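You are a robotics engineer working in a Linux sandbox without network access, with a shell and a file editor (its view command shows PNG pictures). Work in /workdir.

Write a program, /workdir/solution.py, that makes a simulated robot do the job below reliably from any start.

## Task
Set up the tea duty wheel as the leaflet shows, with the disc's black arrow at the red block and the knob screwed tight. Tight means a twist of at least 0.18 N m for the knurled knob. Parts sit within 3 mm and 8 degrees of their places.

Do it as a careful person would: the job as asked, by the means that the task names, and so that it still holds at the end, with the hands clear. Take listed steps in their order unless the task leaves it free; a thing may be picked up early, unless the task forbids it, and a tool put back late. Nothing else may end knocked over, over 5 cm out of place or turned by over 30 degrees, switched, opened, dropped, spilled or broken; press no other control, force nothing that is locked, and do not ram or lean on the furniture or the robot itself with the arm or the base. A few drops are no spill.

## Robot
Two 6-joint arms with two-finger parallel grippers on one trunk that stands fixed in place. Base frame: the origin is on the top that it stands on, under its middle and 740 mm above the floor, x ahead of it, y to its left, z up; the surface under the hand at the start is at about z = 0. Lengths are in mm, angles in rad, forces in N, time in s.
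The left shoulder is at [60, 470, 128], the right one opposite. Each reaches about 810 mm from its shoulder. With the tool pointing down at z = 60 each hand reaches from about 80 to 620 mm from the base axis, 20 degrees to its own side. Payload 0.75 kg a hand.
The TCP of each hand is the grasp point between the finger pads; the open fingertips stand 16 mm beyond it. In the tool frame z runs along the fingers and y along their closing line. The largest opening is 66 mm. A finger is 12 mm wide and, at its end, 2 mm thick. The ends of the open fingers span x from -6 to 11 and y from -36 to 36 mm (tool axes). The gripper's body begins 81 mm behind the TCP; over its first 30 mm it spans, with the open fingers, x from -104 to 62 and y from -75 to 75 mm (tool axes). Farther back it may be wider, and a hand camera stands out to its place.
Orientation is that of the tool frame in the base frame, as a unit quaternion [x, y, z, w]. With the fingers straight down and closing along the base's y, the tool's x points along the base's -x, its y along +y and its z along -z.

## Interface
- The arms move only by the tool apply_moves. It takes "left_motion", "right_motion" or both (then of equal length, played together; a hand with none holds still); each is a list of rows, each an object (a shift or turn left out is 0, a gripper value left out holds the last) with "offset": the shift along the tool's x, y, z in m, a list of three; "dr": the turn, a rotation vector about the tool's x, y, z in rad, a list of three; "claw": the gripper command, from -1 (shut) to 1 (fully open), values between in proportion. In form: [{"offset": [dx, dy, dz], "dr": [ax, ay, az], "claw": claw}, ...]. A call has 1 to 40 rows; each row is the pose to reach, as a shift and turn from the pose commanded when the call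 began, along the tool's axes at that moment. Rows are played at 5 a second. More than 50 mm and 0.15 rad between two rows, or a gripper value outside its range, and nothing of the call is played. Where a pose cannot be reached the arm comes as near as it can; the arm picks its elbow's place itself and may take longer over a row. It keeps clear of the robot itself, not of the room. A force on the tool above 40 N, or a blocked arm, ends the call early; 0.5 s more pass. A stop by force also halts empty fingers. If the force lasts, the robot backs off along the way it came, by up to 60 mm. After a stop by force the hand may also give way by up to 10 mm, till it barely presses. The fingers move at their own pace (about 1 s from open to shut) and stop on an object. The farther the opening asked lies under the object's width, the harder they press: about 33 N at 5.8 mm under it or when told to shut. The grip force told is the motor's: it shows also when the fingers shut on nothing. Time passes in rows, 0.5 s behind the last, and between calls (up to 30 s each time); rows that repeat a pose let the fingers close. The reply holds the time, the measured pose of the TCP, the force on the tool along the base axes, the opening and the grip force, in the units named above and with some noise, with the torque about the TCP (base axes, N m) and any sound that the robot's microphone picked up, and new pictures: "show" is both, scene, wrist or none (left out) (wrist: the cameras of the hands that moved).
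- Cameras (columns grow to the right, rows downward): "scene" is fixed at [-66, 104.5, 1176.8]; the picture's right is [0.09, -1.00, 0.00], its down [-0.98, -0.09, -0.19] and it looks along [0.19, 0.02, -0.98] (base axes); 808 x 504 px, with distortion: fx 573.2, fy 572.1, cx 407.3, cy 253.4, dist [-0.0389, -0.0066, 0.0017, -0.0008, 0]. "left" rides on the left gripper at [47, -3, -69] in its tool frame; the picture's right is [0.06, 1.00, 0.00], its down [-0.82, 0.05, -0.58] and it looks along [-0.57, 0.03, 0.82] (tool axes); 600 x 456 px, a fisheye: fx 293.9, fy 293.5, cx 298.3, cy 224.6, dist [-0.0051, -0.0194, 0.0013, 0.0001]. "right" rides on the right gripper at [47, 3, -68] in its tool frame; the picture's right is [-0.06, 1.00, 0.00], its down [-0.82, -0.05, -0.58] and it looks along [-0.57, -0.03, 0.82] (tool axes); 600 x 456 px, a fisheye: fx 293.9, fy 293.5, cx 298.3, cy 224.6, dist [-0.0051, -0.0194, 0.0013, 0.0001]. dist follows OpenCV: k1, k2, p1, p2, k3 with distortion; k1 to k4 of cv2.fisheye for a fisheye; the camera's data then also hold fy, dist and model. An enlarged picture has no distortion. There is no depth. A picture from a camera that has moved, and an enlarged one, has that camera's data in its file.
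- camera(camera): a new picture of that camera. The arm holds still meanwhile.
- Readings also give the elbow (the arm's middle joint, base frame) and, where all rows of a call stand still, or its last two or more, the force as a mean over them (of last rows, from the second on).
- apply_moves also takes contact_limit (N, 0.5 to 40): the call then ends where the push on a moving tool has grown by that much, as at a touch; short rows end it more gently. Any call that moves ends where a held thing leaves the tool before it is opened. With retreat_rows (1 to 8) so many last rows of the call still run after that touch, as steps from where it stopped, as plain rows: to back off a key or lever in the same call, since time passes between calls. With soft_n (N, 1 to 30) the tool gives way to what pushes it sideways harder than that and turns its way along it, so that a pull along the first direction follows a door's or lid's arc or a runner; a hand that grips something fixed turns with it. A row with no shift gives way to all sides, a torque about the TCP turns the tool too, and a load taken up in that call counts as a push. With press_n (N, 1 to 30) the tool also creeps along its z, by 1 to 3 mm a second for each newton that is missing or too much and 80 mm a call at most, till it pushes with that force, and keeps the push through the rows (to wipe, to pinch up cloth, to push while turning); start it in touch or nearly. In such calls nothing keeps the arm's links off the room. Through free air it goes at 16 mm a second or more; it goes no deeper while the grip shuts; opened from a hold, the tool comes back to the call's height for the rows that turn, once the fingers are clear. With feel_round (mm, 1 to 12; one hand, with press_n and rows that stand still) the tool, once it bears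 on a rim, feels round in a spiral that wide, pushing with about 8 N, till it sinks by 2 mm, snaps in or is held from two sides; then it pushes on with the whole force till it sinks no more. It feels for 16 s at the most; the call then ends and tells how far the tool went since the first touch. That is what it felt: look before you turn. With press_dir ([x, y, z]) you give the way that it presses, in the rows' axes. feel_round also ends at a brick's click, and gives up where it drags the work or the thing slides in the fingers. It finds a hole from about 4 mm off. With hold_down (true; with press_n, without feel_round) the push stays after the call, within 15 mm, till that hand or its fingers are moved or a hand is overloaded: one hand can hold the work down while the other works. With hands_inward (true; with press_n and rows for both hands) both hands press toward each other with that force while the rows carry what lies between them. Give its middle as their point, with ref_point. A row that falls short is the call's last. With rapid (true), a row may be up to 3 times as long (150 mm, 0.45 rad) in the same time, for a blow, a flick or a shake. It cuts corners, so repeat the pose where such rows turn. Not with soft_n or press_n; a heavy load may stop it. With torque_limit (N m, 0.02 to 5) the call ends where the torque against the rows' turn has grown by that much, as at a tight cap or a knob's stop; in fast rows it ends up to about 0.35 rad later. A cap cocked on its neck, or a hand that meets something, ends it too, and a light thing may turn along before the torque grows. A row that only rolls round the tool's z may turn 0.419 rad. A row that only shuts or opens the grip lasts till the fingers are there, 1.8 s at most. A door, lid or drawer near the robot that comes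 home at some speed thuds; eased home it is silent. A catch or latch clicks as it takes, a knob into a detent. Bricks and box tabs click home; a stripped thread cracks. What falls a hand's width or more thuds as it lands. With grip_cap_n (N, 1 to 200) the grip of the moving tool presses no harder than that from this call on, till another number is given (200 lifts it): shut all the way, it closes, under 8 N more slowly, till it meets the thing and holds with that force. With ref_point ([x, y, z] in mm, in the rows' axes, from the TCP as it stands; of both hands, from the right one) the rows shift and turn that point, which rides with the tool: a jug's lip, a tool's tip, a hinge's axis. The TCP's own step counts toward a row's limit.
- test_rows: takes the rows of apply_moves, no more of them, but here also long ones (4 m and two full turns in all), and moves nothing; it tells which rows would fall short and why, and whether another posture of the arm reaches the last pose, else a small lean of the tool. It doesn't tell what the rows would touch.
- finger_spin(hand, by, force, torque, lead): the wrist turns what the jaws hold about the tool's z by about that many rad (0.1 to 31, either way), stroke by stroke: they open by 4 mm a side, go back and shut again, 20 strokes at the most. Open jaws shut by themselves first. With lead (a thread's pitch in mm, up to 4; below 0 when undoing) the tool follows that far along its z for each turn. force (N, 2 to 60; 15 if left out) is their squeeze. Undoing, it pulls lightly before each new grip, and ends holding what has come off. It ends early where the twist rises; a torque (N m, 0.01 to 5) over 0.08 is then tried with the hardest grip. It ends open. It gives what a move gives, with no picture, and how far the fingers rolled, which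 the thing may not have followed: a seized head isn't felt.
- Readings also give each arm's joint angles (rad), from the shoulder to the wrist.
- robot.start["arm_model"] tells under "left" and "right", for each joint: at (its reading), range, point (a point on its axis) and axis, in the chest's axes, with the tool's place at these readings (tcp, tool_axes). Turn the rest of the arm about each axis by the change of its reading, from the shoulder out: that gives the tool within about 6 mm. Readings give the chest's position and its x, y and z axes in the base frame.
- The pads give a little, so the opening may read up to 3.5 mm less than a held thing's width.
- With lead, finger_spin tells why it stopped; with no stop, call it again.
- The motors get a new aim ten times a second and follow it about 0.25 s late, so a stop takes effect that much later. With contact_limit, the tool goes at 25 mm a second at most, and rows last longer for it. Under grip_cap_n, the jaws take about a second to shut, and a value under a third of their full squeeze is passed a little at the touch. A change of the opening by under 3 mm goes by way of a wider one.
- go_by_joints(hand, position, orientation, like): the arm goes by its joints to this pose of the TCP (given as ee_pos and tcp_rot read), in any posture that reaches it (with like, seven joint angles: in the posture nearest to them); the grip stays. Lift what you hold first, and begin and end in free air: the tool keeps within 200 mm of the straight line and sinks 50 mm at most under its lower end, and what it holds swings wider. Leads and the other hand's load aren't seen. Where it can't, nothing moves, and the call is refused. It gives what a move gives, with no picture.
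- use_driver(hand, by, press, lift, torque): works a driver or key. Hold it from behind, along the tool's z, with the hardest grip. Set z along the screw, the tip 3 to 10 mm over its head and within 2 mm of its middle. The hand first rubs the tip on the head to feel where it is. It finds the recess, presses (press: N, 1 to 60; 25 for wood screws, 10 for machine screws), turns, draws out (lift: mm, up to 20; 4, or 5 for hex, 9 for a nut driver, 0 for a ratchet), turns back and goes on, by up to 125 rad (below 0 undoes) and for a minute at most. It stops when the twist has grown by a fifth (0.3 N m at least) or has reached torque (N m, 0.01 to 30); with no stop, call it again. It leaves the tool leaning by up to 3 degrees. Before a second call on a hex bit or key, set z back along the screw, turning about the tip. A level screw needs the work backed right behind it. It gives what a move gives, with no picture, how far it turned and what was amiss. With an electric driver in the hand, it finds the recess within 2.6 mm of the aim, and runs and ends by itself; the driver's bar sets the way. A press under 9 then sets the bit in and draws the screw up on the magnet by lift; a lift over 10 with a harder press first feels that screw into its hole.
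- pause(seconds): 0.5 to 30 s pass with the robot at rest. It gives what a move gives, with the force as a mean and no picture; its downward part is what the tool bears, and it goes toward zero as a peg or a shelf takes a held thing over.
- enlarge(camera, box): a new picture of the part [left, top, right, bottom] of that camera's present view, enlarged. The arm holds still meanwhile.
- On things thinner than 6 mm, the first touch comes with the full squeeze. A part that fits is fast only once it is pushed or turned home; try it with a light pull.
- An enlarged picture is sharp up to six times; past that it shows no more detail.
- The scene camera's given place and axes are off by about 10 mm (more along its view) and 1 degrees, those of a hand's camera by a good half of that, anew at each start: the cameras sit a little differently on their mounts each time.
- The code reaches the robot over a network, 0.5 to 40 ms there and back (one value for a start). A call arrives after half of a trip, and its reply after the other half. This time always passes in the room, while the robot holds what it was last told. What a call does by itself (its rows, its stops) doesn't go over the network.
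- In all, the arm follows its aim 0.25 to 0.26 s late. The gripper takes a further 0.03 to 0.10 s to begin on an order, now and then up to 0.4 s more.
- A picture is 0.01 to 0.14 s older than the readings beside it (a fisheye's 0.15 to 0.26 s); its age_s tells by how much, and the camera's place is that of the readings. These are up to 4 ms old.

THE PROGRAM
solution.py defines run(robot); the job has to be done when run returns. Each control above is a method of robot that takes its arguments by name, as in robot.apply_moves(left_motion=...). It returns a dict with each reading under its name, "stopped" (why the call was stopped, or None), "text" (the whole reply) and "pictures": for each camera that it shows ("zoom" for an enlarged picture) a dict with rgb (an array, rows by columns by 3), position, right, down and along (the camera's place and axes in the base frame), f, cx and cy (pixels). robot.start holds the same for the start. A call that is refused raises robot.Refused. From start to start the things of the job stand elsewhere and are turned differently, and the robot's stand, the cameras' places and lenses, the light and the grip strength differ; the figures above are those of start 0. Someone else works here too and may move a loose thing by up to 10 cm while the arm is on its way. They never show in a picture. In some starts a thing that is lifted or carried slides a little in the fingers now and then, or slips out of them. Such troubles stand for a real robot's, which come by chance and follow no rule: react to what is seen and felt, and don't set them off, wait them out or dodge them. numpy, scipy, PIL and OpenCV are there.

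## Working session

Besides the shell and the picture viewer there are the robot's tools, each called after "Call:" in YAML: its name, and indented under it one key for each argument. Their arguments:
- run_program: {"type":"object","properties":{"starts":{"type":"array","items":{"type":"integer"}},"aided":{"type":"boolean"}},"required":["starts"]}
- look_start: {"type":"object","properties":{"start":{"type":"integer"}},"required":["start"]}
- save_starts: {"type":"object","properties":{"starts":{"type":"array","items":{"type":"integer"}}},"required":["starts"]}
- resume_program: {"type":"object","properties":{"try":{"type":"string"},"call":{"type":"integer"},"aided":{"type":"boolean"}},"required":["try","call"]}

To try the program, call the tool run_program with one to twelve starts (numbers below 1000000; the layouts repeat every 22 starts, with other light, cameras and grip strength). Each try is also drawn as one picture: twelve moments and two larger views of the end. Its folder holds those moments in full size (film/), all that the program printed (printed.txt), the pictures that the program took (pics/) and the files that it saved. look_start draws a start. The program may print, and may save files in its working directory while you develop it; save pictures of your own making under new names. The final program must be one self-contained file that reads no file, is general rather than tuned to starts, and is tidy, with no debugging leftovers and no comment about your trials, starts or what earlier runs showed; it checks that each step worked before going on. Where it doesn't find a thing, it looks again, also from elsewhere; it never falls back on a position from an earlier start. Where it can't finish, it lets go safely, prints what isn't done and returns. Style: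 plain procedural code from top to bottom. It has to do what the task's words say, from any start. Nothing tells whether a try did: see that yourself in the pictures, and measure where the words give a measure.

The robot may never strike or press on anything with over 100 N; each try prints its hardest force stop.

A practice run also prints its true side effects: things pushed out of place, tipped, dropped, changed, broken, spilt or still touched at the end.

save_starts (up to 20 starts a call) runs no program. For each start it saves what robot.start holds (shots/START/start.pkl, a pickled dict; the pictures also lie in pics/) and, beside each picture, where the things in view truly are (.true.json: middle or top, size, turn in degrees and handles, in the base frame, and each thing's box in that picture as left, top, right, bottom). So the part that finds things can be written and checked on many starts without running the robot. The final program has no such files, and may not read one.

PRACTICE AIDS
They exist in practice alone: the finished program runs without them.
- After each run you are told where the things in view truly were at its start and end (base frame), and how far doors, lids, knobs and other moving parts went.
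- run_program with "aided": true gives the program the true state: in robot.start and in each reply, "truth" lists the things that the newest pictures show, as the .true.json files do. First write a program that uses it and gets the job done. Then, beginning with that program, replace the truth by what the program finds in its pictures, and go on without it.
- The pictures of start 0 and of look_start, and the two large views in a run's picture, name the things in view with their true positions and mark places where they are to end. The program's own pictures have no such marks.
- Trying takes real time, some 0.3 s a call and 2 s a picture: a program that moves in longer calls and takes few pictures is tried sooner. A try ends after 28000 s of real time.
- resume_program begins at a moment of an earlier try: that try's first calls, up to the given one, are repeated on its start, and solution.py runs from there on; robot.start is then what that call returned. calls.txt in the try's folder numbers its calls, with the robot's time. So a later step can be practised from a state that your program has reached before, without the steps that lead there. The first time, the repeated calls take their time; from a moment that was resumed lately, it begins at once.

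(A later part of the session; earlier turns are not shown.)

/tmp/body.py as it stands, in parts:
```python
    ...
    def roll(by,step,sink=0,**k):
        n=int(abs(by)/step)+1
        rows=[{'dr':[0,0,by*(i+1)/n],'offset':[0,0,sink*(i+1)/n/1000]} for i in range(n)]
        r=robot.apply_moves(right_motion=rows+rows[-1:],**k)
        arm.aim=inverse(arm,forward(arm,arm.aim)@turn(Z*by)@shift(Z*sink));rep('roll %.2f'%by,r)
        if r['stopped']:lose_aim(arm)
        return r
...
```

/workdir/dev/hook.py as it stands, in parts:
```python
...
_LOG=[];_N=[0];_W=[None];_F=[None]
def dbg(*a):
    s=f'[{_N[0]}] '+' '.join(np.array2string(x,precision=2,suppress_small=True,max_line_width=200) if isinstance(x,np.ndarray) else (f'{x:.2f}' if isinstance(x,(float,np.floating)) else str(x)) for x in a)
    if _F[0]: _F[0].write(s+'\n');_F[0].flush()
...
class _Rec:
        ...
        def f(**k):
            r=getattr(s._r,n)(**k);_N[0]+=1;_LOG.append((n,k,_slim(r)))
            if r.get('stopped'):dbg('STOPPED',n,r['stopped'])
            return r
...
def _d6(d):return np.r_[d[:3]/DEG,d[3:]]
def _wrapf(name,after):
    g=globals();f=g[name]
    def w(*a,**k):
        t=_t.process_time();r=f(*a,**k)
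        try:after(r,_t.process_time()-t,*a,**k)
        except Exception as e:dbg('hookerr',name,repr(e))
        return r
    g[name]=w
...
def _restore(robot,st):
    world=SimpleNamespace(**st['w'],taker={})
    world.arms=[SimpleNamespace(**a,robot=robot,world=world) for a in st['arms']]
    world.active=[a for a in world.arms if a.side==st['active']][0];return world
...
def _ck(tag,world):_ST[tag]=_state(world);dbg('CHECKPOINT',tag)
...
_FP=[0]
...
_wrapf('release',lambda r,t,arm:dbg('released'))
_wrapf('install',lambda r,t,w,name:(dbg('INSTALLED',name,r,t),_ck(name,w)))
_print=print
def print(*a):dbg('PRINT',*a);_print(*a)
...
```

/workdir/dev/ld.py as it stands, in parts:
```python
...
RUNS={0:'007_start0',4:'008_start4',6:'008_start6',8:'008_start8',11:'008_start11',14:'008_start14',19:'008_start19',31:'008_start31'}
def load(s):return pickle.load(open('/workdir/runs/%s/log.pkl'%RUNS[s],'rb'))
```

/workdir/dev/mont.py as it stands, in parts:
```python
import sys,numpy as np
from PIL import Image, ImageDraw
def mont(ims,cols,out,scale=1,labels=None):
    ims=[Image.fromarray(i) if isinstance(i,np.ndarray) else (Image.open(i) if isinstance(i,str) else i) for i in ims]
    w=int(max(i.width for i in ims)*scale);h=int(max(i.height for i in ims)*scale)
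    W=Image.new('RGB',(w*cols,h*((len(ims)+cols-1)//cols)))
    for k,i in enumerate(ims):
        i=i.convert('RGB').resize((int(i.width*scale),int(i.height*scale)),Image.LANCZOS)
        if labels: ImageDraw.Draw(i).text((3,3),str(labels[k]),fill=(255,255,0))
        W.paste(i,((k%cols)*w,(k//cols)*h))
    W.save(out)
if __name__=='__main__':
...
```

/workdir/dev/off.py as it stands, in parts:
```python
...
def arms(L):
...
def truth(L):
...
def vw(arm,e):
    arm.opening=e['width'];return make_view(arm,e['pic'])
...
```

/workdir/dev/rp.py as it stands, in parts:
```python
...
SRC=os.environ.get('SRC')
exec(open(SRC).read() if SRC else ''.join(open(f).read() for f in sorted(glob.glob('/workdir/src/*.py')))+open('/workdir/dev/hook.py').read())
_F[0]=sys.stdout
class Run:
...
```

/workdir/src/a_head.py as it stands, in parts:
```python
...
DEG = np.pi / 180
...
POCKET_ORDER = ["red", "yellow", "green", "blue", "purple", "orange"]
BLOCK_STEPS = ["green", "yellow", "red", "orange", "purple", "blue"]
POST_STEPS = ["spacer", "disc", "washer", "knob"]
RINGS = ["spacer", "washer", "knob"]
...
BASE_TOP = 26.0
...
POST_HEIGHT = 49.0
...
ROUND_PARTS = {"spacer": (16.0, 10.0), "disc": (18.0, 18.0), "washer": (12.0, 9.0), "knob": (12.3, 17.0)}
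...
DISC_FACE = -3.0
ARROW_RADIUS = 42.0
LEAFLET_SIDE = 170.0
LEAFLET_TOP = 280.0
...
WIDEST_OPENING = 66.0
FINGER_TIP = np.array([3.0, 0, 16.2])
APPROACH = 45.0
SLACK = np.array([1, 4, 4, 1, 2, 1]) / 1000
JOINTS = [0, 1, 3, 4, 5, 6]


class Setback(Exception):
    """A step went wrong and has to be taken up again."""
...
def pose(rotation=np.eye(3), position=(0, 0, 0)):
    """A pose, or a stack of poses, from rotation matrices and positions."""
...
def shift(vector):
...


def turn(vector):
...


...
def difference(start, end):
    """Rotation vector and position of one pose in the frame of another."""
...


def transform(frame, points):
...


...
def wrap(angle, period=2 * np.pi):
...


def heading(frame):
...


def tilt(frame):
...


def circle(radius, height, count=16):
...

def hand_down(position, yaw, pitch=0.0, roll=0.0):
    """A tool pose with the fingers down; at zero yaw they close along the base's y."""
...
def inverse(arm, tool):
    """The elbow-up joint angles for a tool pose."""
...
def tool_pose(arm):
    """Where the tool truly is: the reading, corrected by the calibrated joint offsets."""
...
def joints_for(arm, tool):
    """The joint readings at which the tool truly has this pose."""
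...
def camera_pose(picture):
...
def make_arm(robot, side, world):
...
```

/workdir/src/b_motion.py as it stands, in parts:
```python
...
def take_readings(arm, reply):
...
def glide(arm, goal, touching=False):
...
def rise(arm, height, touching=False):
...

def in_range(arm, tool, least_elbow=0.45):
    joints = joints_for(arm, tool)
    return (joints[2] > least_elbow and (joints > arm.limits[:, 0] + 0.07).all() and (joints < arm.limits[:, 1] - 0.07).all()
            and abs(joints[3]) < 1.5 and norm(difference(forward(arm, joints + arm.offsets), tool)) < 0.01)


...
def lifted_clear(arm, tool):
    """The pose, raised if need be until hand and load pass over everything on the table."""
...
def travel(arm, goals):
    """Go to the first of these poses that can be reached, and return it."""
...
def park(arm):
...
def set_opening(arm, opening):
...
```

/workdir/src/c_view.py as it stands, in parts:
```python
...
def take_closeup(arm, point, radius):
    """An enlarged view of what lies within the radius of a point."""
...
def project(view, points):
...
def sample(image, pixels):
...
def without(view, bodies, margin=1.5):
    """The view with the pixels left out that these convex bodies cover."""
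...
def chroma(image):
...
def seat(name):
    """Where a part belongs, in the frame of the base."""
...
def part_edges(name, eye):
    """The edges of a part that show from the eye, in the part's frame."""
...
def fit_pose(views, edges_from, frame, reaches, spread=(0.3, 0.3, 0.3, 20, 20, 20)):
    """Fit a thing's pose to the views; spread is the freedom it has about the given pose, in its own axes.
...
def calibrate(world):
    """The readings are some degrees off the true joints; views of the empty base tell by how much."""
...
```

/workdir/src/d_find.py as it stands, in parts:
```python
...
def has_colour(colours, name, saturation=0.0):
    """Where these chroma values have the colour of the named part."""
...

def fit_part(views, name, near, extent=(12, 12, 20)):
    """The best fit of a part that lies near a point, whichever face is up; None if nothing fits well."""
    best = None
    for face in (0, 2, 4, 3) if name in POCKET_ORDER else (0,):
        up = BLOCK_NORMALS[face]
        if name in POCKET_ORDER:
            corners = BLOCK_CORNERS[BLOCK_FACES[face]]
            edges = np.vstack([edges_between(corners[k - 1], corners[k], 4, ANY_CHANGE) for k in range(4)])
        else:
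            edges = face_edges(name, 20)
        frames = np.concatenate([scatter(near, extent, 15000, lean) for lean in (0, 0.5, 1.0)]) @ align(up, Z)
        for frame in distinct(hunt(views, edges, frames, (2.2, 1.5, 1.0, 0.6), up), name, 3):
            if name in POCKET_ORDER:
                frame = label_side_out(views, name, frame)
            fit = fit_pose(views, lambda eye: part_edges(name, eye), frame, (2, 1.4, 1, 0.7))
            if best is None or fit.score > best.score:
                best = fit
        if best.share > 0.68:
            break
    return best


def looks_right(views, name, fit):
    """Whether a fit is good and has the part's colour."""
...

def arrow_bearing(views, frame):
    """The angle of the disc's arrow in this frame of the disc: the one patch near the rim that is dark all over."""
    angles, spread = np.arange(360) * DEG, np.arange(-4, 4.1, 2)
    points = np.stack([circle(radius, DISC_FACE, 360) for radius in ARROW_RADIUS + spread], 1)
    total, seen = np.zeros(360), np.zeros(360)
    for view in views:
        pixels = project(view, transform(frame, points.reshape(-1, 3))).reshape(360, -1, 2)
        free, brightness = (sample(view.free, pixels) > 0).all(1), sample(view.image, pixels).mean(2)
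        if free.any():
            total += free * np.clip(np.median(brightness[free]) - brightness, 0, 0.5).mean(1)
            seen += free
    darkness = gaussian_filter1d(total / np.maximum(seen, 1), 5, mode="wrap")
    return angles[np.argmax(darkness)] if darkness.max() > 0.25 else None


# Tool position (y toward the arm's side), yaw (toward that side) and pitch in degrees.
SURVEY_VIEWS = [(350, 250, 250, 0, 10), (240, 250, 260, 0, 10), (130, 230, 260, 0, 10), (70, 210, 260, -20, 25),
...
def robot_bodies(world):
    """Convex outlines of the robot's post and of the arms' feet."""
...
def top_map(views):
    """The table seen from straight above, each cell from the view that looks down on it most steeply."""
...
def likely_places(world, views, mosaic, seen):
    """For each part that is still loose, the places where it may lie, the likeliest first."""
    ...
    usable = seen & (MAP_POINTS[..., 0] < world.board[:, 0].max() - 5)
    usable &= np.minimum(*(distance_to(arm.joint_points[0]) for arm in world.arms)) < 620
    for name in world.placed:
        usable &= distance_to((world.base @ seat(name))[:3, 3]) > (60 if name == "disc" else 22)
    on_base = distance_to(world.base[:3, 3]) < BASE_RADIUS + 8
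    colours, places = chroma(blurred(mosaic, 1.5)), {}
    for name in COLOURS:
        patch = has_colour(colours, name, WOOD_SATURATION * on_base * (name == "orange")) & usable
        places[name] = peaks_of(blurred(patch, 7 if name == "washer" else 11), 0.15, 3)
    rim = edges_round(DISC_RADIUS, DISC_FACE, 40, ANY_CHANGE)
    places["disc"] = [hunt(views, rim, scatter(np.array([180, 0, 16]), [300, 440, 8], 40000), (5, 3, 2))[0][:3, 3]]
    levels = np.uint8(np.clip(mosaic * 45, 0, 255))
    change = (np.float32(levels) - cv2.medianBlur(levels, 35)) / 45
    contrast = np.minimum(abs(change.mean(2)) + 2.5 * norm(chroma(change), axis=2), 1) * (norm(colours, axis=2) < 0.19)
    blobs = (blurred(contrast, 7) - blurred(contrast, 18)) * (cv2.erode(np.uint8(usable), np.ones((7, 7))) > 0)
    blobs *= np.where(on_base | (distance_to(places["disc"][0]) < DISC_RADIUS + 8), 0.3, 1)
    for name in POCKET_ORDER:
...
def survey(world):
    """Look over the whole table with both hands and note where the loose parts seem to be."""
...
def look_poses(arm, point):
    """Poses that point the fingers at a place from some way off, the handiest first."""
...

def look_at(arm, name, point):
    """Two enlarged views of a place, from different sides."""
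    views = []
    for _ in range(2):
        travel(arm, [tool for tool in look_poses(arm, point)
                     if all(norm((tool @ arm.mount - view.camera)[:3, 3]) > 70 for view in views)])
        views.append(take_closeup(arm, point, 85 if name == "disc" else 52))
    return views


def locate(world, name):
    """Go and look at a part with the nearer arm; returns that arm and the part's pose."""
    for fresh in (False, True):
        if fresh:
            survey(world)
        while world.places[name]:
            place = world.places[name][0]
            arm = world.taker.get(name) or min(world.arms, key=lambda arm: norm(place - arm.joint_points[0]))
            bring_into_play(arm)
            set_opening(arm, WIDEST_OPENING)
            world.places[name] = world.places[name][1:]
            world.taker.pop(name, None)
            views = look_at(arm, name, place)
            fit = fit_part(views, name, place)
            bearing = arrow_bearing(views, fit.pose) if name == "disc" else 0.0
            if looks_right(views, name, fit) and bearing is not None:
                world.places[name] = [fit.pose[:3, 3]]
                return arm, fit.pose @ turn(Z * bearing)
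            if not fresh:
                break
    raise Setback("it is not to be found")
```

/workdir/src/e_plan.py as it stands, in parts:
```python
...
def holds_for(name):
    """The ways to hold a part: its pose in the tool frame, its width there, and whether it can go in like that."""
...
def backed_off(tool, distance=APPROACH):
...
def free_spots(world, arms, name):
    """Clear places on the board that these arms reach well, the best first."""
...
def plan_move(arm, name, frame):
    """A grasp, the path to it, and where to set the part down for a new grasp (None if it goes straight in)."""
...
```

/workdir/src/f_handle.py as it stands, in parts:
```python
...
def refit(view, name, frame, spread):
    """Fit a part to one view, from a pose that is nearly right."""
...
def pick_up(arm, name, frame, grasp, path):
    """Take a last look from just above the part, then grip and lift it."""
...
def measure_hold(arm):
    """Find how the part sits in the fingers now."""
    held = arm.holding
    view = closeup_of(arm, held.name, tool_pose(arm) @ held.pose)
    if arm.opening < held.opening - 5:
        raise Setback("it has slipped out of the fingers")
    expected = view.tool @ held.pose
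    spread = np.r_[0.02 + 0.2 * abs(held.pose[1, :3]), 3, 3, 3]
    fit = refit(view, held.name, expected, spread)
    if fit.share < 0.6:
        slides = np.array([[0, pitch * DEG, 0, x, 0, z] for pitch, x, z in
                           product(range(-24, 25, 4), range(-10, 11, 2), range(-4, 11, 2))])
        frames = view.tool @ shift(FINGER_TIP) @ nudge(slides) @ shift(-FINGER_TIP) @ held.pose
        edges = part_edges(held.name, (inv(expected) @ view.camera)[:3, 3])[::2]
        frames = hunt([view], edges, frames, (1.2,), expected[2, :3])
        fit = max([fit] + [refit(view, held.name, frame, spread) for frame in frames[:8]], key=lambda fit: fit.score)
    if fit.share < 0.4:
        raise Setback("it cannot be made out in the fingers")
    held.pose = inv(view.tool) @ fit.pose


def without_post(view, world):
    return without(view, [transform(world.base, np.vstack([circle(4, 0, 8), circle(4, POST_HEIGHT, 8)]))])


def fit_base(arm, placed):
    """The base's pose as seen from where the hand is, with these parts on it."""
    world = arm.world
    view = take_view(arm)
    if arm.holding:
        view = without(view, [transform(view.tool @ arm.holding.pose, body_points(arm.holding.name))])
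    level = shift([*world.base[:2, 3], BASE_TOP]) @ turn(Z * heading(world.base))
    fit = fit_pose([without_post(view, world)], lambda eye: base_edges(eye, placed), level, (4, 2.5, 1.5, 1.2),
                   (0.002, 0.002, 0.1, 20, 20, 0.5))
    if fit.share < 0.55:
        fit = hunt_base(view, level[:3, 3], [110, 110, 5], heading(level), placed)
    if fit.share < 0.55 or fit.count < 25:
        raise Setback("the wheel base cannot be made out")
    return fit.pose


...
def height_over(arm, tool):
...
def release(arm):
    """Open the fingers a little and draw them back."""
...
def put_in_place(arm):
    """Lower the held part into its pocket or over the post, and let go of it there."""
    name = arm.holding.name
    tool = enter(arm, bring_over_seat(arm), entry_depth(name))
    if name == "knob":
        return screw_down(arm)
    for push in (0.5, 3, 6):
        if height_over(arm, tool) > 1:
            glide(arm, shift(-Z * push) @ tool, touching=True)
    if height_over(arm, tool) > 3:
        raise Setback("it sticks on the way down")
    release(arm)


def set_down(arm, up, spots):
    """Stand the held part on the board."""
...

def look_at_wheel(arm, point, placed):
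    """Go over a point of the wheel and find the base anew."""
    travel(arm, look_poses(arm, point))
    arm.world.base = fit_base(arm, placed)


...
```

View /tmp/m.png

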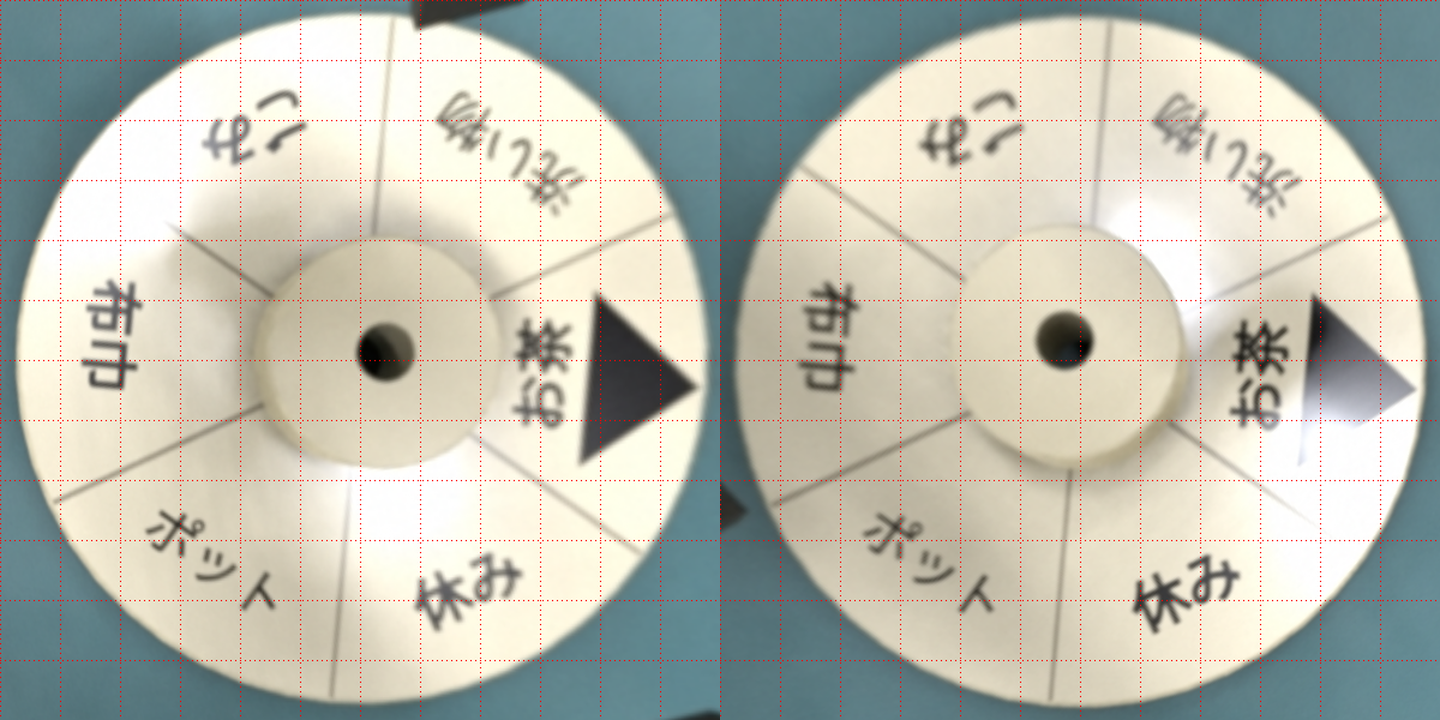

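```bash
cd /workdir && cp -r src /tmp/src_0 && python3 - <<'E'
import re
def sub(f,a,b,cnt=1):
    s=open(f).read();assert a in s,(f,a);open(f,'w').write(s.replace(a,b,cnt))
def between(f,start,end,new):
    s=open(f).read();i=s.index(start);j=s.index(end,i) if end else len(s);open(f,'w').write(s[:i]+new+s[j:])
sub('src/a_head.py','ARROW_RADIUS = 42.0\n','ARROW_POINTS = np.array([[x, y * (54 - x), DISC_FACE] for x in range(41, 52, 2) for y in (-0.5, 0, 0.5)])\nTHREAD_PITCH = 1.25\n')
sub('src/a_head.py','APPROACH = 45.0\n','APPROACH = 45.0\nWRIST_SWING = 2.6\nTIGHT_TWIST = 0.23\n')
between('src/d_find.py','def arrow_bearing','# Tool position (y toward','''def field_turn(views, frame):
    """How far the disc is turned in this frame, short of a sixth of a turn, by the lines between its fields."""
    points = np.stack([circle(radius, DISC_FACE, 720) for radius in range(26, 56)])
    lines = np.zeros(720)
    for view in views:
        pixels = project(view, transform(frame, points))
        ridges = gaussian_filter1d(sample(view.image, pixels).mean(2), 2.5, axis=1, order=2, mode="wrap")
        lines += np.sqrt(np.quantile(ridges * (sample(view.free, pixels) > 0), 0.25, axis=0).clip(0))
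    return (np.argmax(lines.reshape(6, 120).sum(0)) / 2 - 30) * DEG


def arrow_bearing(views, frame):
    """The angle of the disc's arrow in this frame of the disc; None if no field shows it."""
    bearings = field_turn(views, frame) + np.arange(6) * 60 * DEG
    beside = np.array([[x, y, DISC_FACE] for x in (49, 51) for y in (-17, -14, -11, 11, 14, 17)])
    fields, darkness = frame @ turn(np.outer(bearings, Z)), np.zeros(6)
    for view in views:
        inner, outer = (project(view, transform(fields, points)) for points in (ARROW_POINTS, beside))
        contrast = np.median(sample(view.image, outer), (1, 2)) - np.quantile(sample(view.image, inner).mean(2), 0.65, axis=1)
        darkness = np.maximum(darkness, contrast * (sample(view.free, inner) > 0).all(1))
    return wrap(bearings[np.argmax(darkness)]) if darkness.max() > 0.3 else None


''')
between('src/d_find.py','def look_at(','def locate','''def look_at(arm, name, point):
    """Yields two enlarged views of a place, from different sides."""
    views = []
    for _ in range(2):
        travel(arm, [tool for tool in look_poses(arm, point)
                     if all(norm((tool @ arm.mount - view.camera)[:3, 3]) > 70 for view in views)])
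        views.append(take_closeup(arm, point, 85 if name == "disc" else 52))
        yield views[-1]


''')
sub('src/d_find.py','views = look_at(arm, name, place)','views = list(look_at(arm, name, place))')
sub('src/d_find.py','7 if name == "washer" else 11), 0.15, 3)','7 if name == "washer" else 17), 0.1, 3)')
sub('src/d_find.py','extent=(12, 12, 20)','extent=(15, 15, 20)')
sub('src/f_handle.py','''    held.pose = inv(view.tool) @ fit.pose
''','''    held.pose = inv(view.tool) @ fit.pose @ turn(Z * (field_turn([view], fit.pose) if held.name == "disc" else 0))
''')
between('src/f_handle.py','def without_post','def fit_base','''def without_post(view, world, radius=4, foot=0, top=POST_HEIGHT):
    return without(view, [transform(world.base, np.vstack([circle(radius, foot), circle(radius, top)]))])


''')
sub('src/f_handle.py','''    if name == "knob":
        return screw_down(arm)
    for push in (0.5, 3, 6):
        if height_over(arm, tool) > 1:
            glide(arm, shift(-Z * push) @ tool, touching=True)
    if height_over(arm, tool) > 3:
        raise Setback("it sticks on the way down")
    release(arm)
''','''    if name == "knob":
        roll(arm, WRIST_SWING - arm.joints[5], 0.2, torque_limit=0.15)
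    else:
        for push in (0.5, 3, 6):
            if height_over(arm, tool) > 1:
                glide(arm, shift(-Z * push) @ tool, touching=True)
        if height_over(arm, tool) > 3:
            raise Setback("it sticks on the way down")
    release(arm)
''')
between('src/f_handle.py','def look_at_wheel',None,'''def inspect(arm, name):
    """How far a part on the wheel is from its seat, as rotation vector and shift; None if it is not seen there."""
    world, views = arm.world, []
    for view in look_at(arm, name, (world.base @ seat(name))[:3, 3]):
        world.base = fit_base(arm, list({*world.placed, name}))
        if name == "disc":
            view = without_post(view, world, 13, seat("washer")[2, 3] - 4, POST_HEIGHT + 13)
        elif name != "knob":
            view = without_post(view, world)
        views.append(SimpleNamespace(**{**vars(view), "camera": inv(world.base) @ view.camera}))
    fits = [fit_pose(views, lambda eye: part_edges(name, eye), shift(Z * height) @ seat(name), (3, 2, 1.4, 1, 0.7))
            for height in (0, 4, 8)]
    fit = max(fits, key=lambda fit: fit.score)
    error = difference(seat(name), fit.pose)
    bearing = arrow_bearing(views, fit.pose) if name == "disc" else 0.0
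    if bearing is None or not looks_right(views, name, fit):
        return None
    error[2] = 0 if name in RINGS else wrap(error[2] + bearing)
    return error


def fetch(world, name):
    """Find a part and put it in its place, or set it down where it can be taken better."""
    arm, frame = locate(world, name)
    if name == "knob" and near_seat(world, name) and tilt(frame) < 10 * DEG:
        return
    if name == "disc":
        travel(arm, look_poses(arm, world.base[:3, 3] + Z * 20))
        world.base = fit_base(arm, world.placed)
    grasp, path, rest = plan_move(arm, name, frame)
    pick_up(arm, name, frame, grasp, path)
    if rest:
        measure_hold(arm)
        set_down(arm, rest.up, rest.spots)
    else:
        put_in_place(arm)


def near_seat(world, name):
    """Whether the part was last seen or let go at its place on the wheel."""
    return any(norm((place - (world.base @ seat(name))[:3, 3])[:2]) < 7 for place in world.places[name][:1])


''')
sub('src/b_motion.py','def in_range(','''def roll(arm, angle, step, **limit):
    """Turn the hand clockwise about its axis; returns whether the twist has reached the limit."""
    count = int(abs(angle) / step) + 1
    rows = [{"dr": [0, 0, float(angle * min(row, count) / count)]} for row in range(1, count + 3)]
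    reply = arm.robot.apply_moves(**{arm.side + "_motion": rows}, **limit)
    take_readings(arm, reply)
    arm.aim = arm.aim + np.eye(6)[5] * angle
    if reply["stopped"] or "out of reach" in reply["text"]:
        arm.aim = arm.joints
        if "torque" not in (reply["stopped"] or ""):
            raise Setback(f"the {arm.side} wrist stopped: {reply['stopped'] or 'out of reach'}")
    return bool(reply["stopped"])


def in_range(''')
open('src/g_main.py','w').write('''# ---------------------------------------------------------------- turning the parts on the post

def on_post(arm, name, height, wrist):
    """The tool pose that grips the knob or the disc's hub at this height over its seat, with the wrist at this angle."""
    lowest = DISC_FACE + 3 if name == "disc" else 1.5 - ROUND_PARTS[name][1] / 2
    level = BASE_TOP + seat(name)[2, 3] + lowest + height + FINGER_TIP[2]
    tool = hand_down([*arm.world.base[:2, 3], level], -90 * DEG * arm.sign)
    return tool @ turn(Z * (wrist - joints_for(arm, tool)[5]))


def come_down(arm, name, tool):
    """Lower the open fingers round a part on the post."""
    set_opening(arm, 2 * ROUND_PARTS[name][0] + 14)
    travel(arm, [lifted_clear(arm, tool)])
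    glide(arm, lifted_clear(arm, tool))
    glide(arm, backed_off(tool, 5))


def grip_on_post(arm, name, tool):
    glide(arm, tool, touching=True)
    set_opening(arm, 0)
    if abs(arm.opening - 2 * ROUND_PARTS[name][0]) > 4:
        raise Setback(f"the fingers did not get hold of the {name}")


def let_go(arm, tool):
    """Take the arm's weight off the post and open the fingers."""
    glide(arm, tool @ turn(Z * difference(tool, tool_pose(arm))[2]), touching=True)
    set_opening(arm, arm.opening + 12)


def turn_on_post(arm, name, height, angle):
    """Turn the disc or the knob clockwise by an angle."""
    tool = on_post(arm, name, height, -angle / 2)
    come_down(arm, name, tool)
    grip_on_post(arm, name, tool)
    roll(arm, angle, 0.1)
    let_go(arm, tool)
    rise(arm, APPROACH)


def screw_down(arm, height):
    """Turn the knob stroke by stroke until it twice resists the wanted twist; returns whether it does."""
    tight = False
    come_down(arm, "knob", on_post(arm, "knob", height, -WRIST_SWING))
    for _ in range(14):
        tool = on_post(arm, "knob", height, -WRIST_SWING)
        roll(arm, -WRIST_SWING - arm.joints[5], 0.4)
        grip_on_post(arm, "knob", tool)
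        if roll(arm, 2 * WRIST_SWING - 1.2, 0.12, torque_limit=0.1):
            tight = roll(arm, 1.1, 0.03, torque_limit=TIGHT_TWIST) and roll(arm, 0.4, 0.02, torque_limit=TIGHT_TWIST)
        let_go(arm, tool)
        height = max(0, height - THREAD_PITCH * (arm.joints[5] + WRIST_SWING) / (2 * np.pi))
        if tight:
            break
    rise(arm, APPROACH)
    return tight


def fasten(world, height):
    """Work toward a tight knob with the arrow at the red block; returns True once both are seen to hold."""
    arm = world.active
    error = inspect(arm, "disc")
    if error is None:
        raise Setback("the arrow cannot be made out")
    if world.tight:
        if height < 2.5 and abs(error[2]) < 5.5 * DEG:
            return True
        world.tight, world.drag = False, np.clip(world.drag + error[2], -0.5, 0.5)
        turn_on_post(arm, "knob", height, -3.5)
    elif abs(error[2] + world.drag) > 3 * DEG:
        turn_on_post(arm, "disc", 0, wrap(error[2] + world.drag))
    else:
        world.tight = screw_down(arm, max(height, 0))
    return False


# ---------------------------------------------------------------- the job

def recover(arm):
    """After a setback, end up with an empty, open hand in free air."""
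    world, held = arm.world, arm.holding
    if held and arm.opening > held.opening - 5:
        try:
            rise(arm, max(0, 110 - tool_pose(arm)[2, 3]), touching=True)
            set_down(arm, Z, free_spots(world, [arm], held.name))
        except Setback as trouble:
            print(f"{held.name}: {trouble}")
    if held and arm.holding:
        world.places[held.name] = []
    arm.holding = None
    set_opening(arm, WIDEST_OPENING)
    try:
        glide(arm, backed_off(tool_pose(arm), np.clip(125 - tool_pose(arm)[2, 3], 5, 70)))
    except Setback as trouble:
        print(trouble)


def advance(world, name):
    """Do the next thing that a part needs; returns True once it is seen to sit as it should."""
    error = inspect(world.active, name) if near_seat(world, name) else None
    highest = 12 if name == "knob" else 2.2
    if (error is None or norm(error[3:5]) > 2.5 or not -3 < error[5] < highest
            or norm(error[:2] if name == "disc" else error[:3]) > 6 * DEG):
        fetch(world, name)
    elif name == "knob":
        return fasten(world, error[5])
    elif name == "disc" and abs(error[2]) > 3 * DEG:
        turn_on_post(world.active, name, 0, error[2])
    else:
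        return True
    return False


def prepare(world, _):
    park(world.arms[1])
    calibrate(world)
    survey(world)
    return True


def persist(world, step, name, tries):
    """Repeat a step until it reports that it is done."""
    for _ in range(tries):
        try:
            if step(world, name):
                return True
        except (Setback, world.active.robot.Refused) as trouble:
            print(f"{name}: {trouble}")
            recover(world.active)
    return False


def run(robot):
    world = SimpleNamespace(base=shift([210, 0, BASE_TOP]), placed=[], places={}, taker={}, tight=False, drag=0.0)
    world.arms = [make_arm(robot, side, world) for side in ("right", "left")]
    world.active = world.arms[0]
    if persist(world, prepare, "first look", 3):
        for name in BLOCK_STEPS + POST_STEPS:
            if not persist(world, advance, name, 14):
                break
            world.placed.append(name)
            world.places[name] = []
    try:
        park(world.active)
    except Setback as trouble:
        print(trouble)
    missing = [name for name in BLOCK_STEPS + POST_STEPS if name not in world.placed]
    print("Not done: " + ", ".join(missing) if missing else "The wheel is set up.")
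''')
s=open('dev/hook.py').read()
s=s.replace("_wrapf('install',lambda r,t,w,name:(dbg('INSTALLED',name,r,t),_ck(name,w)))","""_wrapf('persist',lambda r,t,w,step,name,n:(dbg('INSTALLED',name,r,t),_ck(name,w)))
_wrapf('inspect',lambda r,t,arm,name:dbg('inspect',name,None if r is None else _d6(r),_FP[0]))
_wrapf('roll',lambda r,t,arm,a,s,**k:dbg('  roll',a,r,'q',arm.joints[5],tool_pose(arm)[:3,3],arm.opening,[_LOG[-1][2].get(arm.side+k) for k in('_gripper_force','_wrist_torque','_ft_force')],[l for l in _LOG[-1][2]['text'].split(chr(10)) if 'sound' in l or 'heard' in l]))
_wrapf('fetch',lambda r,t,w,name:_ck(name+'_put',w))
_wrapf('screw_down',lambda r,t,arm,h:dbg('SCREWED',r))""")
s=s.replace("world=SimpleNamespace(**st['w'],taker={})","world=SimpleNamespace(**{**dict(tight=False,drag=0.0),**st['w']},taker={})")
open('dev/hook.py','w').write(s)
E
cat > /tmp/t.py <<'E'
exec(open('/workdir/dev/rp.py').read())
R=Run('013');w=R.world('start')
for a in w.arms:print(a.side,a.joint_axes[5]@a.tool_at[:3,2])
vs=[R.view(w,n) for n in (7,11)]
fit=fit_part(vs,'disc',np.array([252,-211,19.]))
for V in (vs,vs[:1],vs[1:]):
    b=arrow_bearing(V,fit.pose);print(b and heading(fit.pose@turn(Z*b))/DEG)
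F=fit.pose@turn(Z*arrow_bearing(vs,fit.pose))
v=R.view(w,22);f=refit(v,'disc',F,(.02,.02,.02,3,3,3));print(field_turn([v],f.pose)/DEG,arrow_bearing([v],f.pose))
v=R.view(w,53);f=refit(v,'disc',w.base@seat('disc'),(.02,.02,.002,3,3,3));print(field_turn([v],f.pose)/DEG,arrow_bearing([v],f.pose),heading(f.pose)/DEG)
for n in (32,40):
  v=R.view(w,n);T=v.tool@holds_for('disc')[2].pose;f=refit(v,'disc',T,(.2,.2,.002,3,3,3));print(f.share,field_turn([v],f.pose)/DEG,arrow_bearing([v],f.pose))
R=Run('009');w=R.world('cal');T=pickle.load(open('dev/truth.pkl','rb'))[2]
import re
print([ (n,R.log[n][0]) for n in R.pics if R.st['cal']['n']<n<=R.st['survey']['n']])
views=[without(R.view(w,n),robot_bodies(w)) for n in R.pics if R.st['cal']['n']<n<=R.st['survey']['n']]
w=R.world('survey');m,s=top_map(views);P=likely_places(w,views,m,s)
for k,v in P.items():print(k,T[k]['centre'],[(p-T[k]['centre'])[:2].round() for p in v])
E
./py /tmp/t.py 2>&1 | grep -v PRINT
```

```text
right 0.9999996542659504
left -0.9999996663077073
[0] fit_part disc 0.76 317 [ 252.24 -211.35   19.31] near [ 252. -211.   19.] tilt 0.37 2.35
40.26194876467642
40.26194876467642
40.26194876467642
[0]   refit disc 0.86 166 [ 0.51 -0.27  0.    0.56  0.2  -1.14]
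0.0 0.0
[0]   refit disc 0.80 156 [ 0.06 -0.04  0.    0.67 -0.56 -0.76]
-5.0 -0.08726646259971638 179.33399779096314
[0]   refit disc 0.90 142 [ 0.33 -0.24 -0.    0.81 -0.05 -0.53]
0.9044585987261147 -20.0 -0.34906585039886595
[0]   refit disc 0.88 138 [ 0.66  0.3   0.    1.   -0.04 -0.48]
0.8789808917197452 -20.0 -0.34906585039886595
[(201, 'camera'), (205, 'camera'), (209, 'camera'), (213, 'camera'), (217, 'camera'), (221, 'camera'), (228, 'camera'), (232, 'camera'), (236, 'camera'), (240, 'camera'), (244, 'camera'), (248, 'camera')]
red [230.0, 185.0, 23.0] [array([ 6., -3.]), array([  6., -33.]), array([ 4., 27.])]
yellow [180.0, 255.0, 23.0] [array([10., 15.])]
green [303.0, 209.0, 23.0] [array([ 9., -5.]), array([ -9., -29.]), array([33., 13.])]
blue [132.0, 170.0, 23.0] [array([ 6., -2.]), array([  4., -32.]), array([24., 22.])]
purple [320.0, 386.0, 23.0] [array([10., -6.]), array([34., 12.]), array([ 38., -18.])]
orange [156.0, 335.0, 23.0] [array([  2., -19.])]
washer [64.0, -89.0, 5.0] [array([ 4., -3.]), array([164., 287.]), array([168., 253.])]
disc [250.0, -210.0, 19.0] [array([ 2., -1.])]
spacer [10.0, -169.0, 5.0] [array([2., 1.]), array([  12., -199.]), array([ 20., 535.]), array([ 84., 535.]), array([294., 561.])]
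knob [142.0, -323.0, 19.0] [array([ 0., -1.]), array([-46., 683.]), array([ 20., 721.]), array([-256., -117.]), array([-266.,  775.])]
```

```bash
cd /workdir && cat > /tmp/t.py <<'E'
exec(open('/workdir/dev/rp.py').read())
R=Run('009');w=R.world('cal');T=pickle.load(open('dev/truth.pkl','rb'))[2]
views=[without(R.view(w,n),robot_bodies(w)) for n in R.pics if R.st['cal']['n']<n<=R.st['survey']['n']]
w=R.world('survey');m,s=top_map(views)
im=np.clip(np.exp(m)-8,0,255).astype(np.uint8);col=chroma(cv2.GaussianBlur(m,(0,0),.75));k=im//3
for n,c in dict(red=(255,0,0),yellow=(255,255,0),green=(0,255,0),blue=(0,0,255),purple=(160,0,255),orange=(255,128,0),washer=(255,170,200)).items():k[has_colour(col,n)]=c
for n in POCKET_ORDER:
    c=T[n]['centre'];p=(int((c[1]+520)/2),int((c[0]+200)/2));cv2.circle(im,p,1,(0,255,255),-1);cv2.circle(k,p,1,(0,255,255),-1)
mont([x[::-1,::-1][60:290,0:300].copy() for x in (im,k)],2,'/tmp/m.png',2.6)
E
./py /tmp/t.py 2>&1 | grep -v PRINT
```

```text
(no output)
```

View /tmp/m.png

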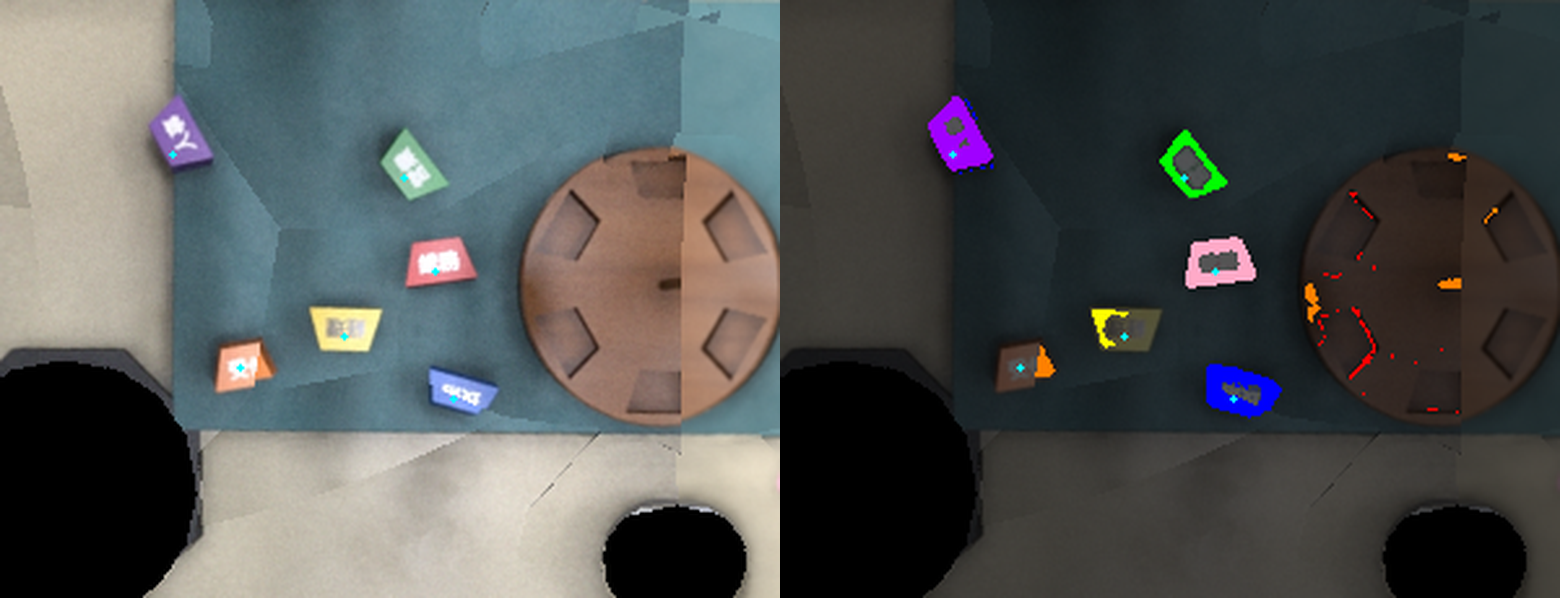

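```bash
cd /workdir && cat dev/ld.py; for f in /tmp/t[1-8].py; do echo "== $f"; head -c 500 $f; done; python3 -c "
import pickle,sys
sys.path.insert(0,'dev')
c=pickle.load(open('dev/cal4.pkl','rb'));print(type(c),c if not isinstance(c,dict) else {k:type(v) for k,v in c.items()})"
```

```text
import pickle,glob,sys,numpy as np
sys.path.insert(0,'/workdir/dev')
RUNS={0:'007_start0',4:'008_start4',6:'008_start6',8:'008_start8',11:'008_start11',14:'008_start14',19:'008_start19',31:'008_start31'}
def load(s):return pickle.load(open('/workdir/runs/%s/log.pkl'%RUNS[s],'rb'))
== /tmp/t1.py
from off import *
ims=[]
for s in [11,6]:
    L=load(s);A=arms(L)
    for h in A:
        for e in [e for e in L if e['kind']=='pic' and e['h']==h and e['tag']=='cal'][:3]:
            t=time.time();v=vw(A[h],e);f=hunt_base(v,np.array([230,0,26]),[130,130,25]);print(s,h,f.pose[:3,3].round(1),round(heading(f.pose)/DEG,1),round(tilt(f.pose)/DEG,1),round(f.share,2),f.count,round(time.time()-t,1))
            ims.append(show(f))
mont(ims,3,'pics/m.png',.6)
== /tmp/t2.py
from off import *
C={}
for s in RUNS:
    L=load(s);A=arms(L);T=truth(L)
    for h in A:
        fits=[];mid=np.array([230,0,26]);ext=[130,130,25];hd=0
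        for e in [e for e in L if e['kind']=='pic' and e['h']==h and e['tag']=='cal']:
            f=hunt_base(vw(A[h],e),mid,ext,hd);fits.append(f);mid=fits[0].pose[:3,3];ext=[40,40,25];hd=heading(fits[0].pose)
        t=time.time();(o,m,b),er=solve_calibration(A[h],fits);C[s,h]=(o,m,b)
        print(s,h[0],'sh',' '.join('%.2f'%f.share for f in == /tmp/t3.py
from off import *
L=load(19);A=arms(L);T=truth(L);h='right';a=A[h]
fits=[];mid=np.array([230,0,26]);ext=[130,130,25];hd=0
for e in [e for e in L if e['kind']=='pic' and e['h']==h and e['tag']=='cal']:
    f=hunt_base(vw(A[h],e),mid,ext,hd);fits.append(f);mid=fits[0].pose[:3,3];ext=[40,40,25];hd=heading(fits[0].pose)
(o,m,b),er=solve_calibration(a,[fits[i] for i in (0,1,2,4,5,6,7)]);print(er.round(2),(o/DEG).round(1))
for i,f in enumerate(fits):
    v=f.found[0].view;cam=b@inv(f.pose)@v.camera;to== /tmp/t4.py
from off import *
C=pickle.load(open('dev/cal.pkl','rb'));NM={'black':'spacer','duty':'disc','pink':'washer','knurled':'knob'}
OUT=[];ims=[];lab=[]
for s in RUNS:
    L=load(s);A=arms(L);T=truth(L)
    for h,a in A.items():
        if (s,h)==(19,'right'):continue
        a.offsets,a.mount,b=C[s,h];a.calibrated=True
        P={e['tag']:e for e in L if e['kind']=='pic' and e['h']==h}
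        sh=np.array([60,470*a.sign,0]);tb=np.array(T['base']['centre']);da=np.arctan2(*(b[:3,3]-sh)[1::-1])-np.arct== /tmp/t5.py
from off import *
C=pickle.load(open('dev/cal.pkl','rb'))
H={n:[] for n in POCKET_ORDER+['washer','base','bg']}
for s in RUNS:
    L=load(s);A=arms(L);T=truth(L)
    for h,a in A.items():
        if (s,h)==(19,'right'):continue
        a.offsets,a.mount,b=C[s,h];a.calibrated=True
        sh=np.array([60,470*a.sign,0]);tb=np.array(T['base']['centre']);da=np.arctan2(*(b[:3,3]-sh)[1::-1])-np.arctan2(*(tb-sh)[1::-1]);W=shift(sh)@turn(Z*da)@shift(-sh)
        for e in L:
            if e['kind']!='pi== /tmp/t6.py
from off import *
C=pickle.load(open('dev/cal.pkl','rb'));ims=[]
for s,n in [(4,'yellow'),(4,'orange'),(11,'yellow'),(11,'blue'),(8,'green'),(8,'purple')]:
    L=load(s);a=arms(L)['left'];a.offsets,a.mount,b=C[s,'left'];a.calibrated=True;T=truth(L)
    P={e['tag']:e for e in L if e['kind']=='pic' and e['h']=='left'}
    for t in('zoom','far'):
        v=vw(a,P[n+' '+t]);c=np.array(T[n]['centre']);bd=colour_patch(v,n,c,0);im=rgb(v)
        if bd is not None:im[bd[:,1],bd[:,0]]=(255,0,255)
       == /tmp/t7.py
from off import *
ims=[]
for s in RUNS:
    L=load(s);A=arms(L);T=truth(L);w=A['left'].world;S=[];hd=np.pi
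    for h in A:
        mid=np.array([230,0,26]);ext=[130,130,25]
        for i,e in enumerate([e for e in L if e['kind']=='pic' and e['h']==h and e['tag']=='cal']):
            if i in(3,8) or (s,h,i)==(19,'right',9):continue
            f=hunt_base(vw(A[h],e),mid,ext,hd);S.append((A[h],f))
            if i==0:mid=f.pose[:3,3];ext=[40,40,25];hd=heading(f.pose)
    er=solve_calibration(w.ar== /tmp/t8.py
from off import *
ims=[]
for s in [4,6,8,14,19]:
    L=load(s);A=arms(L);T=truth(L);w=A['left'].world;S=[];hd=np.pi
    for h in A:
        mid=np.array([230,0,26]);ext=[130,130,25]
        for i,e in enumerate([e for e in L if e['kind']=='pic' and e['h']==h and e['tag']=='cal']):
            if i in(3,8) or (s,h,i)==(19,'right',9):continue
            f=hunt_base(vw(A[h],e),mid,ext,hd);S.append((A[h],f))
            if i==0:mid=f.pose[:3,3];ext=[40,40,25];hd=heading(f.pose)
    er=solve_calibra<class 'tuple'> ([(array([-0.02274016, -0.00406944,  0.00402579,  0.03192694,  0.01034817,
        0.0047691 ]), array([[ 6.04428839e-02, -8.19794039e-01, -5.69459737e-01,
         4.86632732e+01],
       [ 9.98161377e-01,  4.70517484e-02,  3.82099172e-02,
        -1.94419429e+00],
       [-4.53018610e-03, -5.70722233e-01,  8.21130690e-01,
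        -6.79811886e+01],
       [ 0.00000000e+00,  0.00000000e+00,  0.00000000e+00,
         1.00000000e+00]])), (array([ 0.02740894,  0.01093018, -0.010486  , -0.0416237 , -0.03106579,
        0.01061334]), array([[-6.06520489e-02, -8.17198562e-01, -5.73156034e-01,
         4.71401409e+01],
       [ 9.98114103e-01, -5.50983072e-02, -2.70631506e-02,
        -4.00228286e+00],
       [-9.46395947e-03, -5.73716556e-01,  8.18999235e-01,
        -7.93173958e+01],
       [ 0.00000000e+00,  0.00000000e+00,  0.00000000e+00,
         1.00000000e+00]]))], array([[-9.83050972e-01,  1.83332448e-01,  0.00000000e+00,
         2.24623621e+02],
       [-1.83332448e-01, -9.83050972e-01,  0.00000000e+00,
         1.92422535e+01],
       [ 0.00000000e+00,  0.00000000e+00,  1.00000000e+00,
         2.60000000e+01],
       [ 0.00000000e+00,  0.00000000e+00,  0.00000000e+00,
         1.00000000e+00]]))
```

```bash
cd /workdir && cat /tmp/t7.py | tail -12; cat > /tmp/t.py <<'E'
from off import *
D={}
for s in RUNS:
    L=load(s);A=arms(L);T=truth(L);w=A['left'].world
    cal,w.base=pickle.load(open(f'dev/cal{s}.pkl','rb'))
    for a,(o,m) in zip(w.arms,cal):a.offsets,a.mount,a.calibrated=o,m,True
    V=[]
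    for e in L:
        if e['kind']=='pic' and e['tag']=='survey':
            a=A[e['h']];a.joints=inverse(a,camera_pose(e['pic'])@inv(a.given_mount));v=without(vw(a,e),robot_bodies(w));v.side=e['h'];v.image=v.image.astype(np.float16);V.append(v)
    D[s]=dict(views=V,T=T,base=w.base,feet=[a.joint_points for a in w.arms]);print(s,len(V))
pickle.dump(D,open('/tmp/surv.pkl','wb'))
E
./py /tmp/t.py; ls -la /tmp/surv.pkl
```

```text
            if i in(3,8) or (s,h,i)==(19,'right',9):continue
            f=hunt_base(vw(A[h],e),mid,ext,hd);S.append((A[h],f))
            if i==0:mid=f.pose[:3,3];ext=[40,40,25];hd=heading(f.pose)
    er=solve_calibration(w.arms,S)
    for a in w.arms:a.calibrated=True
    print(s,er.max().round(2),(w.base[:2,3]-T['base']['centre'][:2]).round(1),round(wrap(heading(w.base)-(T['base']['yaw']+90)*DEG,60*DEG)/DEG,1),[(a.offsets/DEG).round(1) for a in w.arms])
    V=[without(vw(A[e['h']],e),robot_bodies(w)) for e in L if e['kind']=='pic' and e['tag']=='survey']
    t=time.time();m,seen=top_map(V);w.board=board_outline(m,seen);P=likely_places(w,V,m,seen)
    print('   ',w.board.round().tolist(),round(time.time()-t,1),{n:[int(norm(p[:2]-T[n]['centre'][:2])) for p in P[n]] for n in P})
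    im=np.ascontiguousarray(np.clip(np.exp(m)-8,0,255).astype(np.uint8)[::-1,::-1]);ims.append(im)
    pickle.dump(([(a.offsets,a.mount) for a in w.arms],w.base),open('dev/cal%d.pkl'%s,'wb'))
mont(ims,3,'pics/m.png',1.1,list(RUNS))
0 6
4 6
6 6
8 6
11 6
14 6
19 6
31 6
-rw-r--r-- 1 agent agent 180682232 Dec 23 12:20 /tmp/surv.pkl
```

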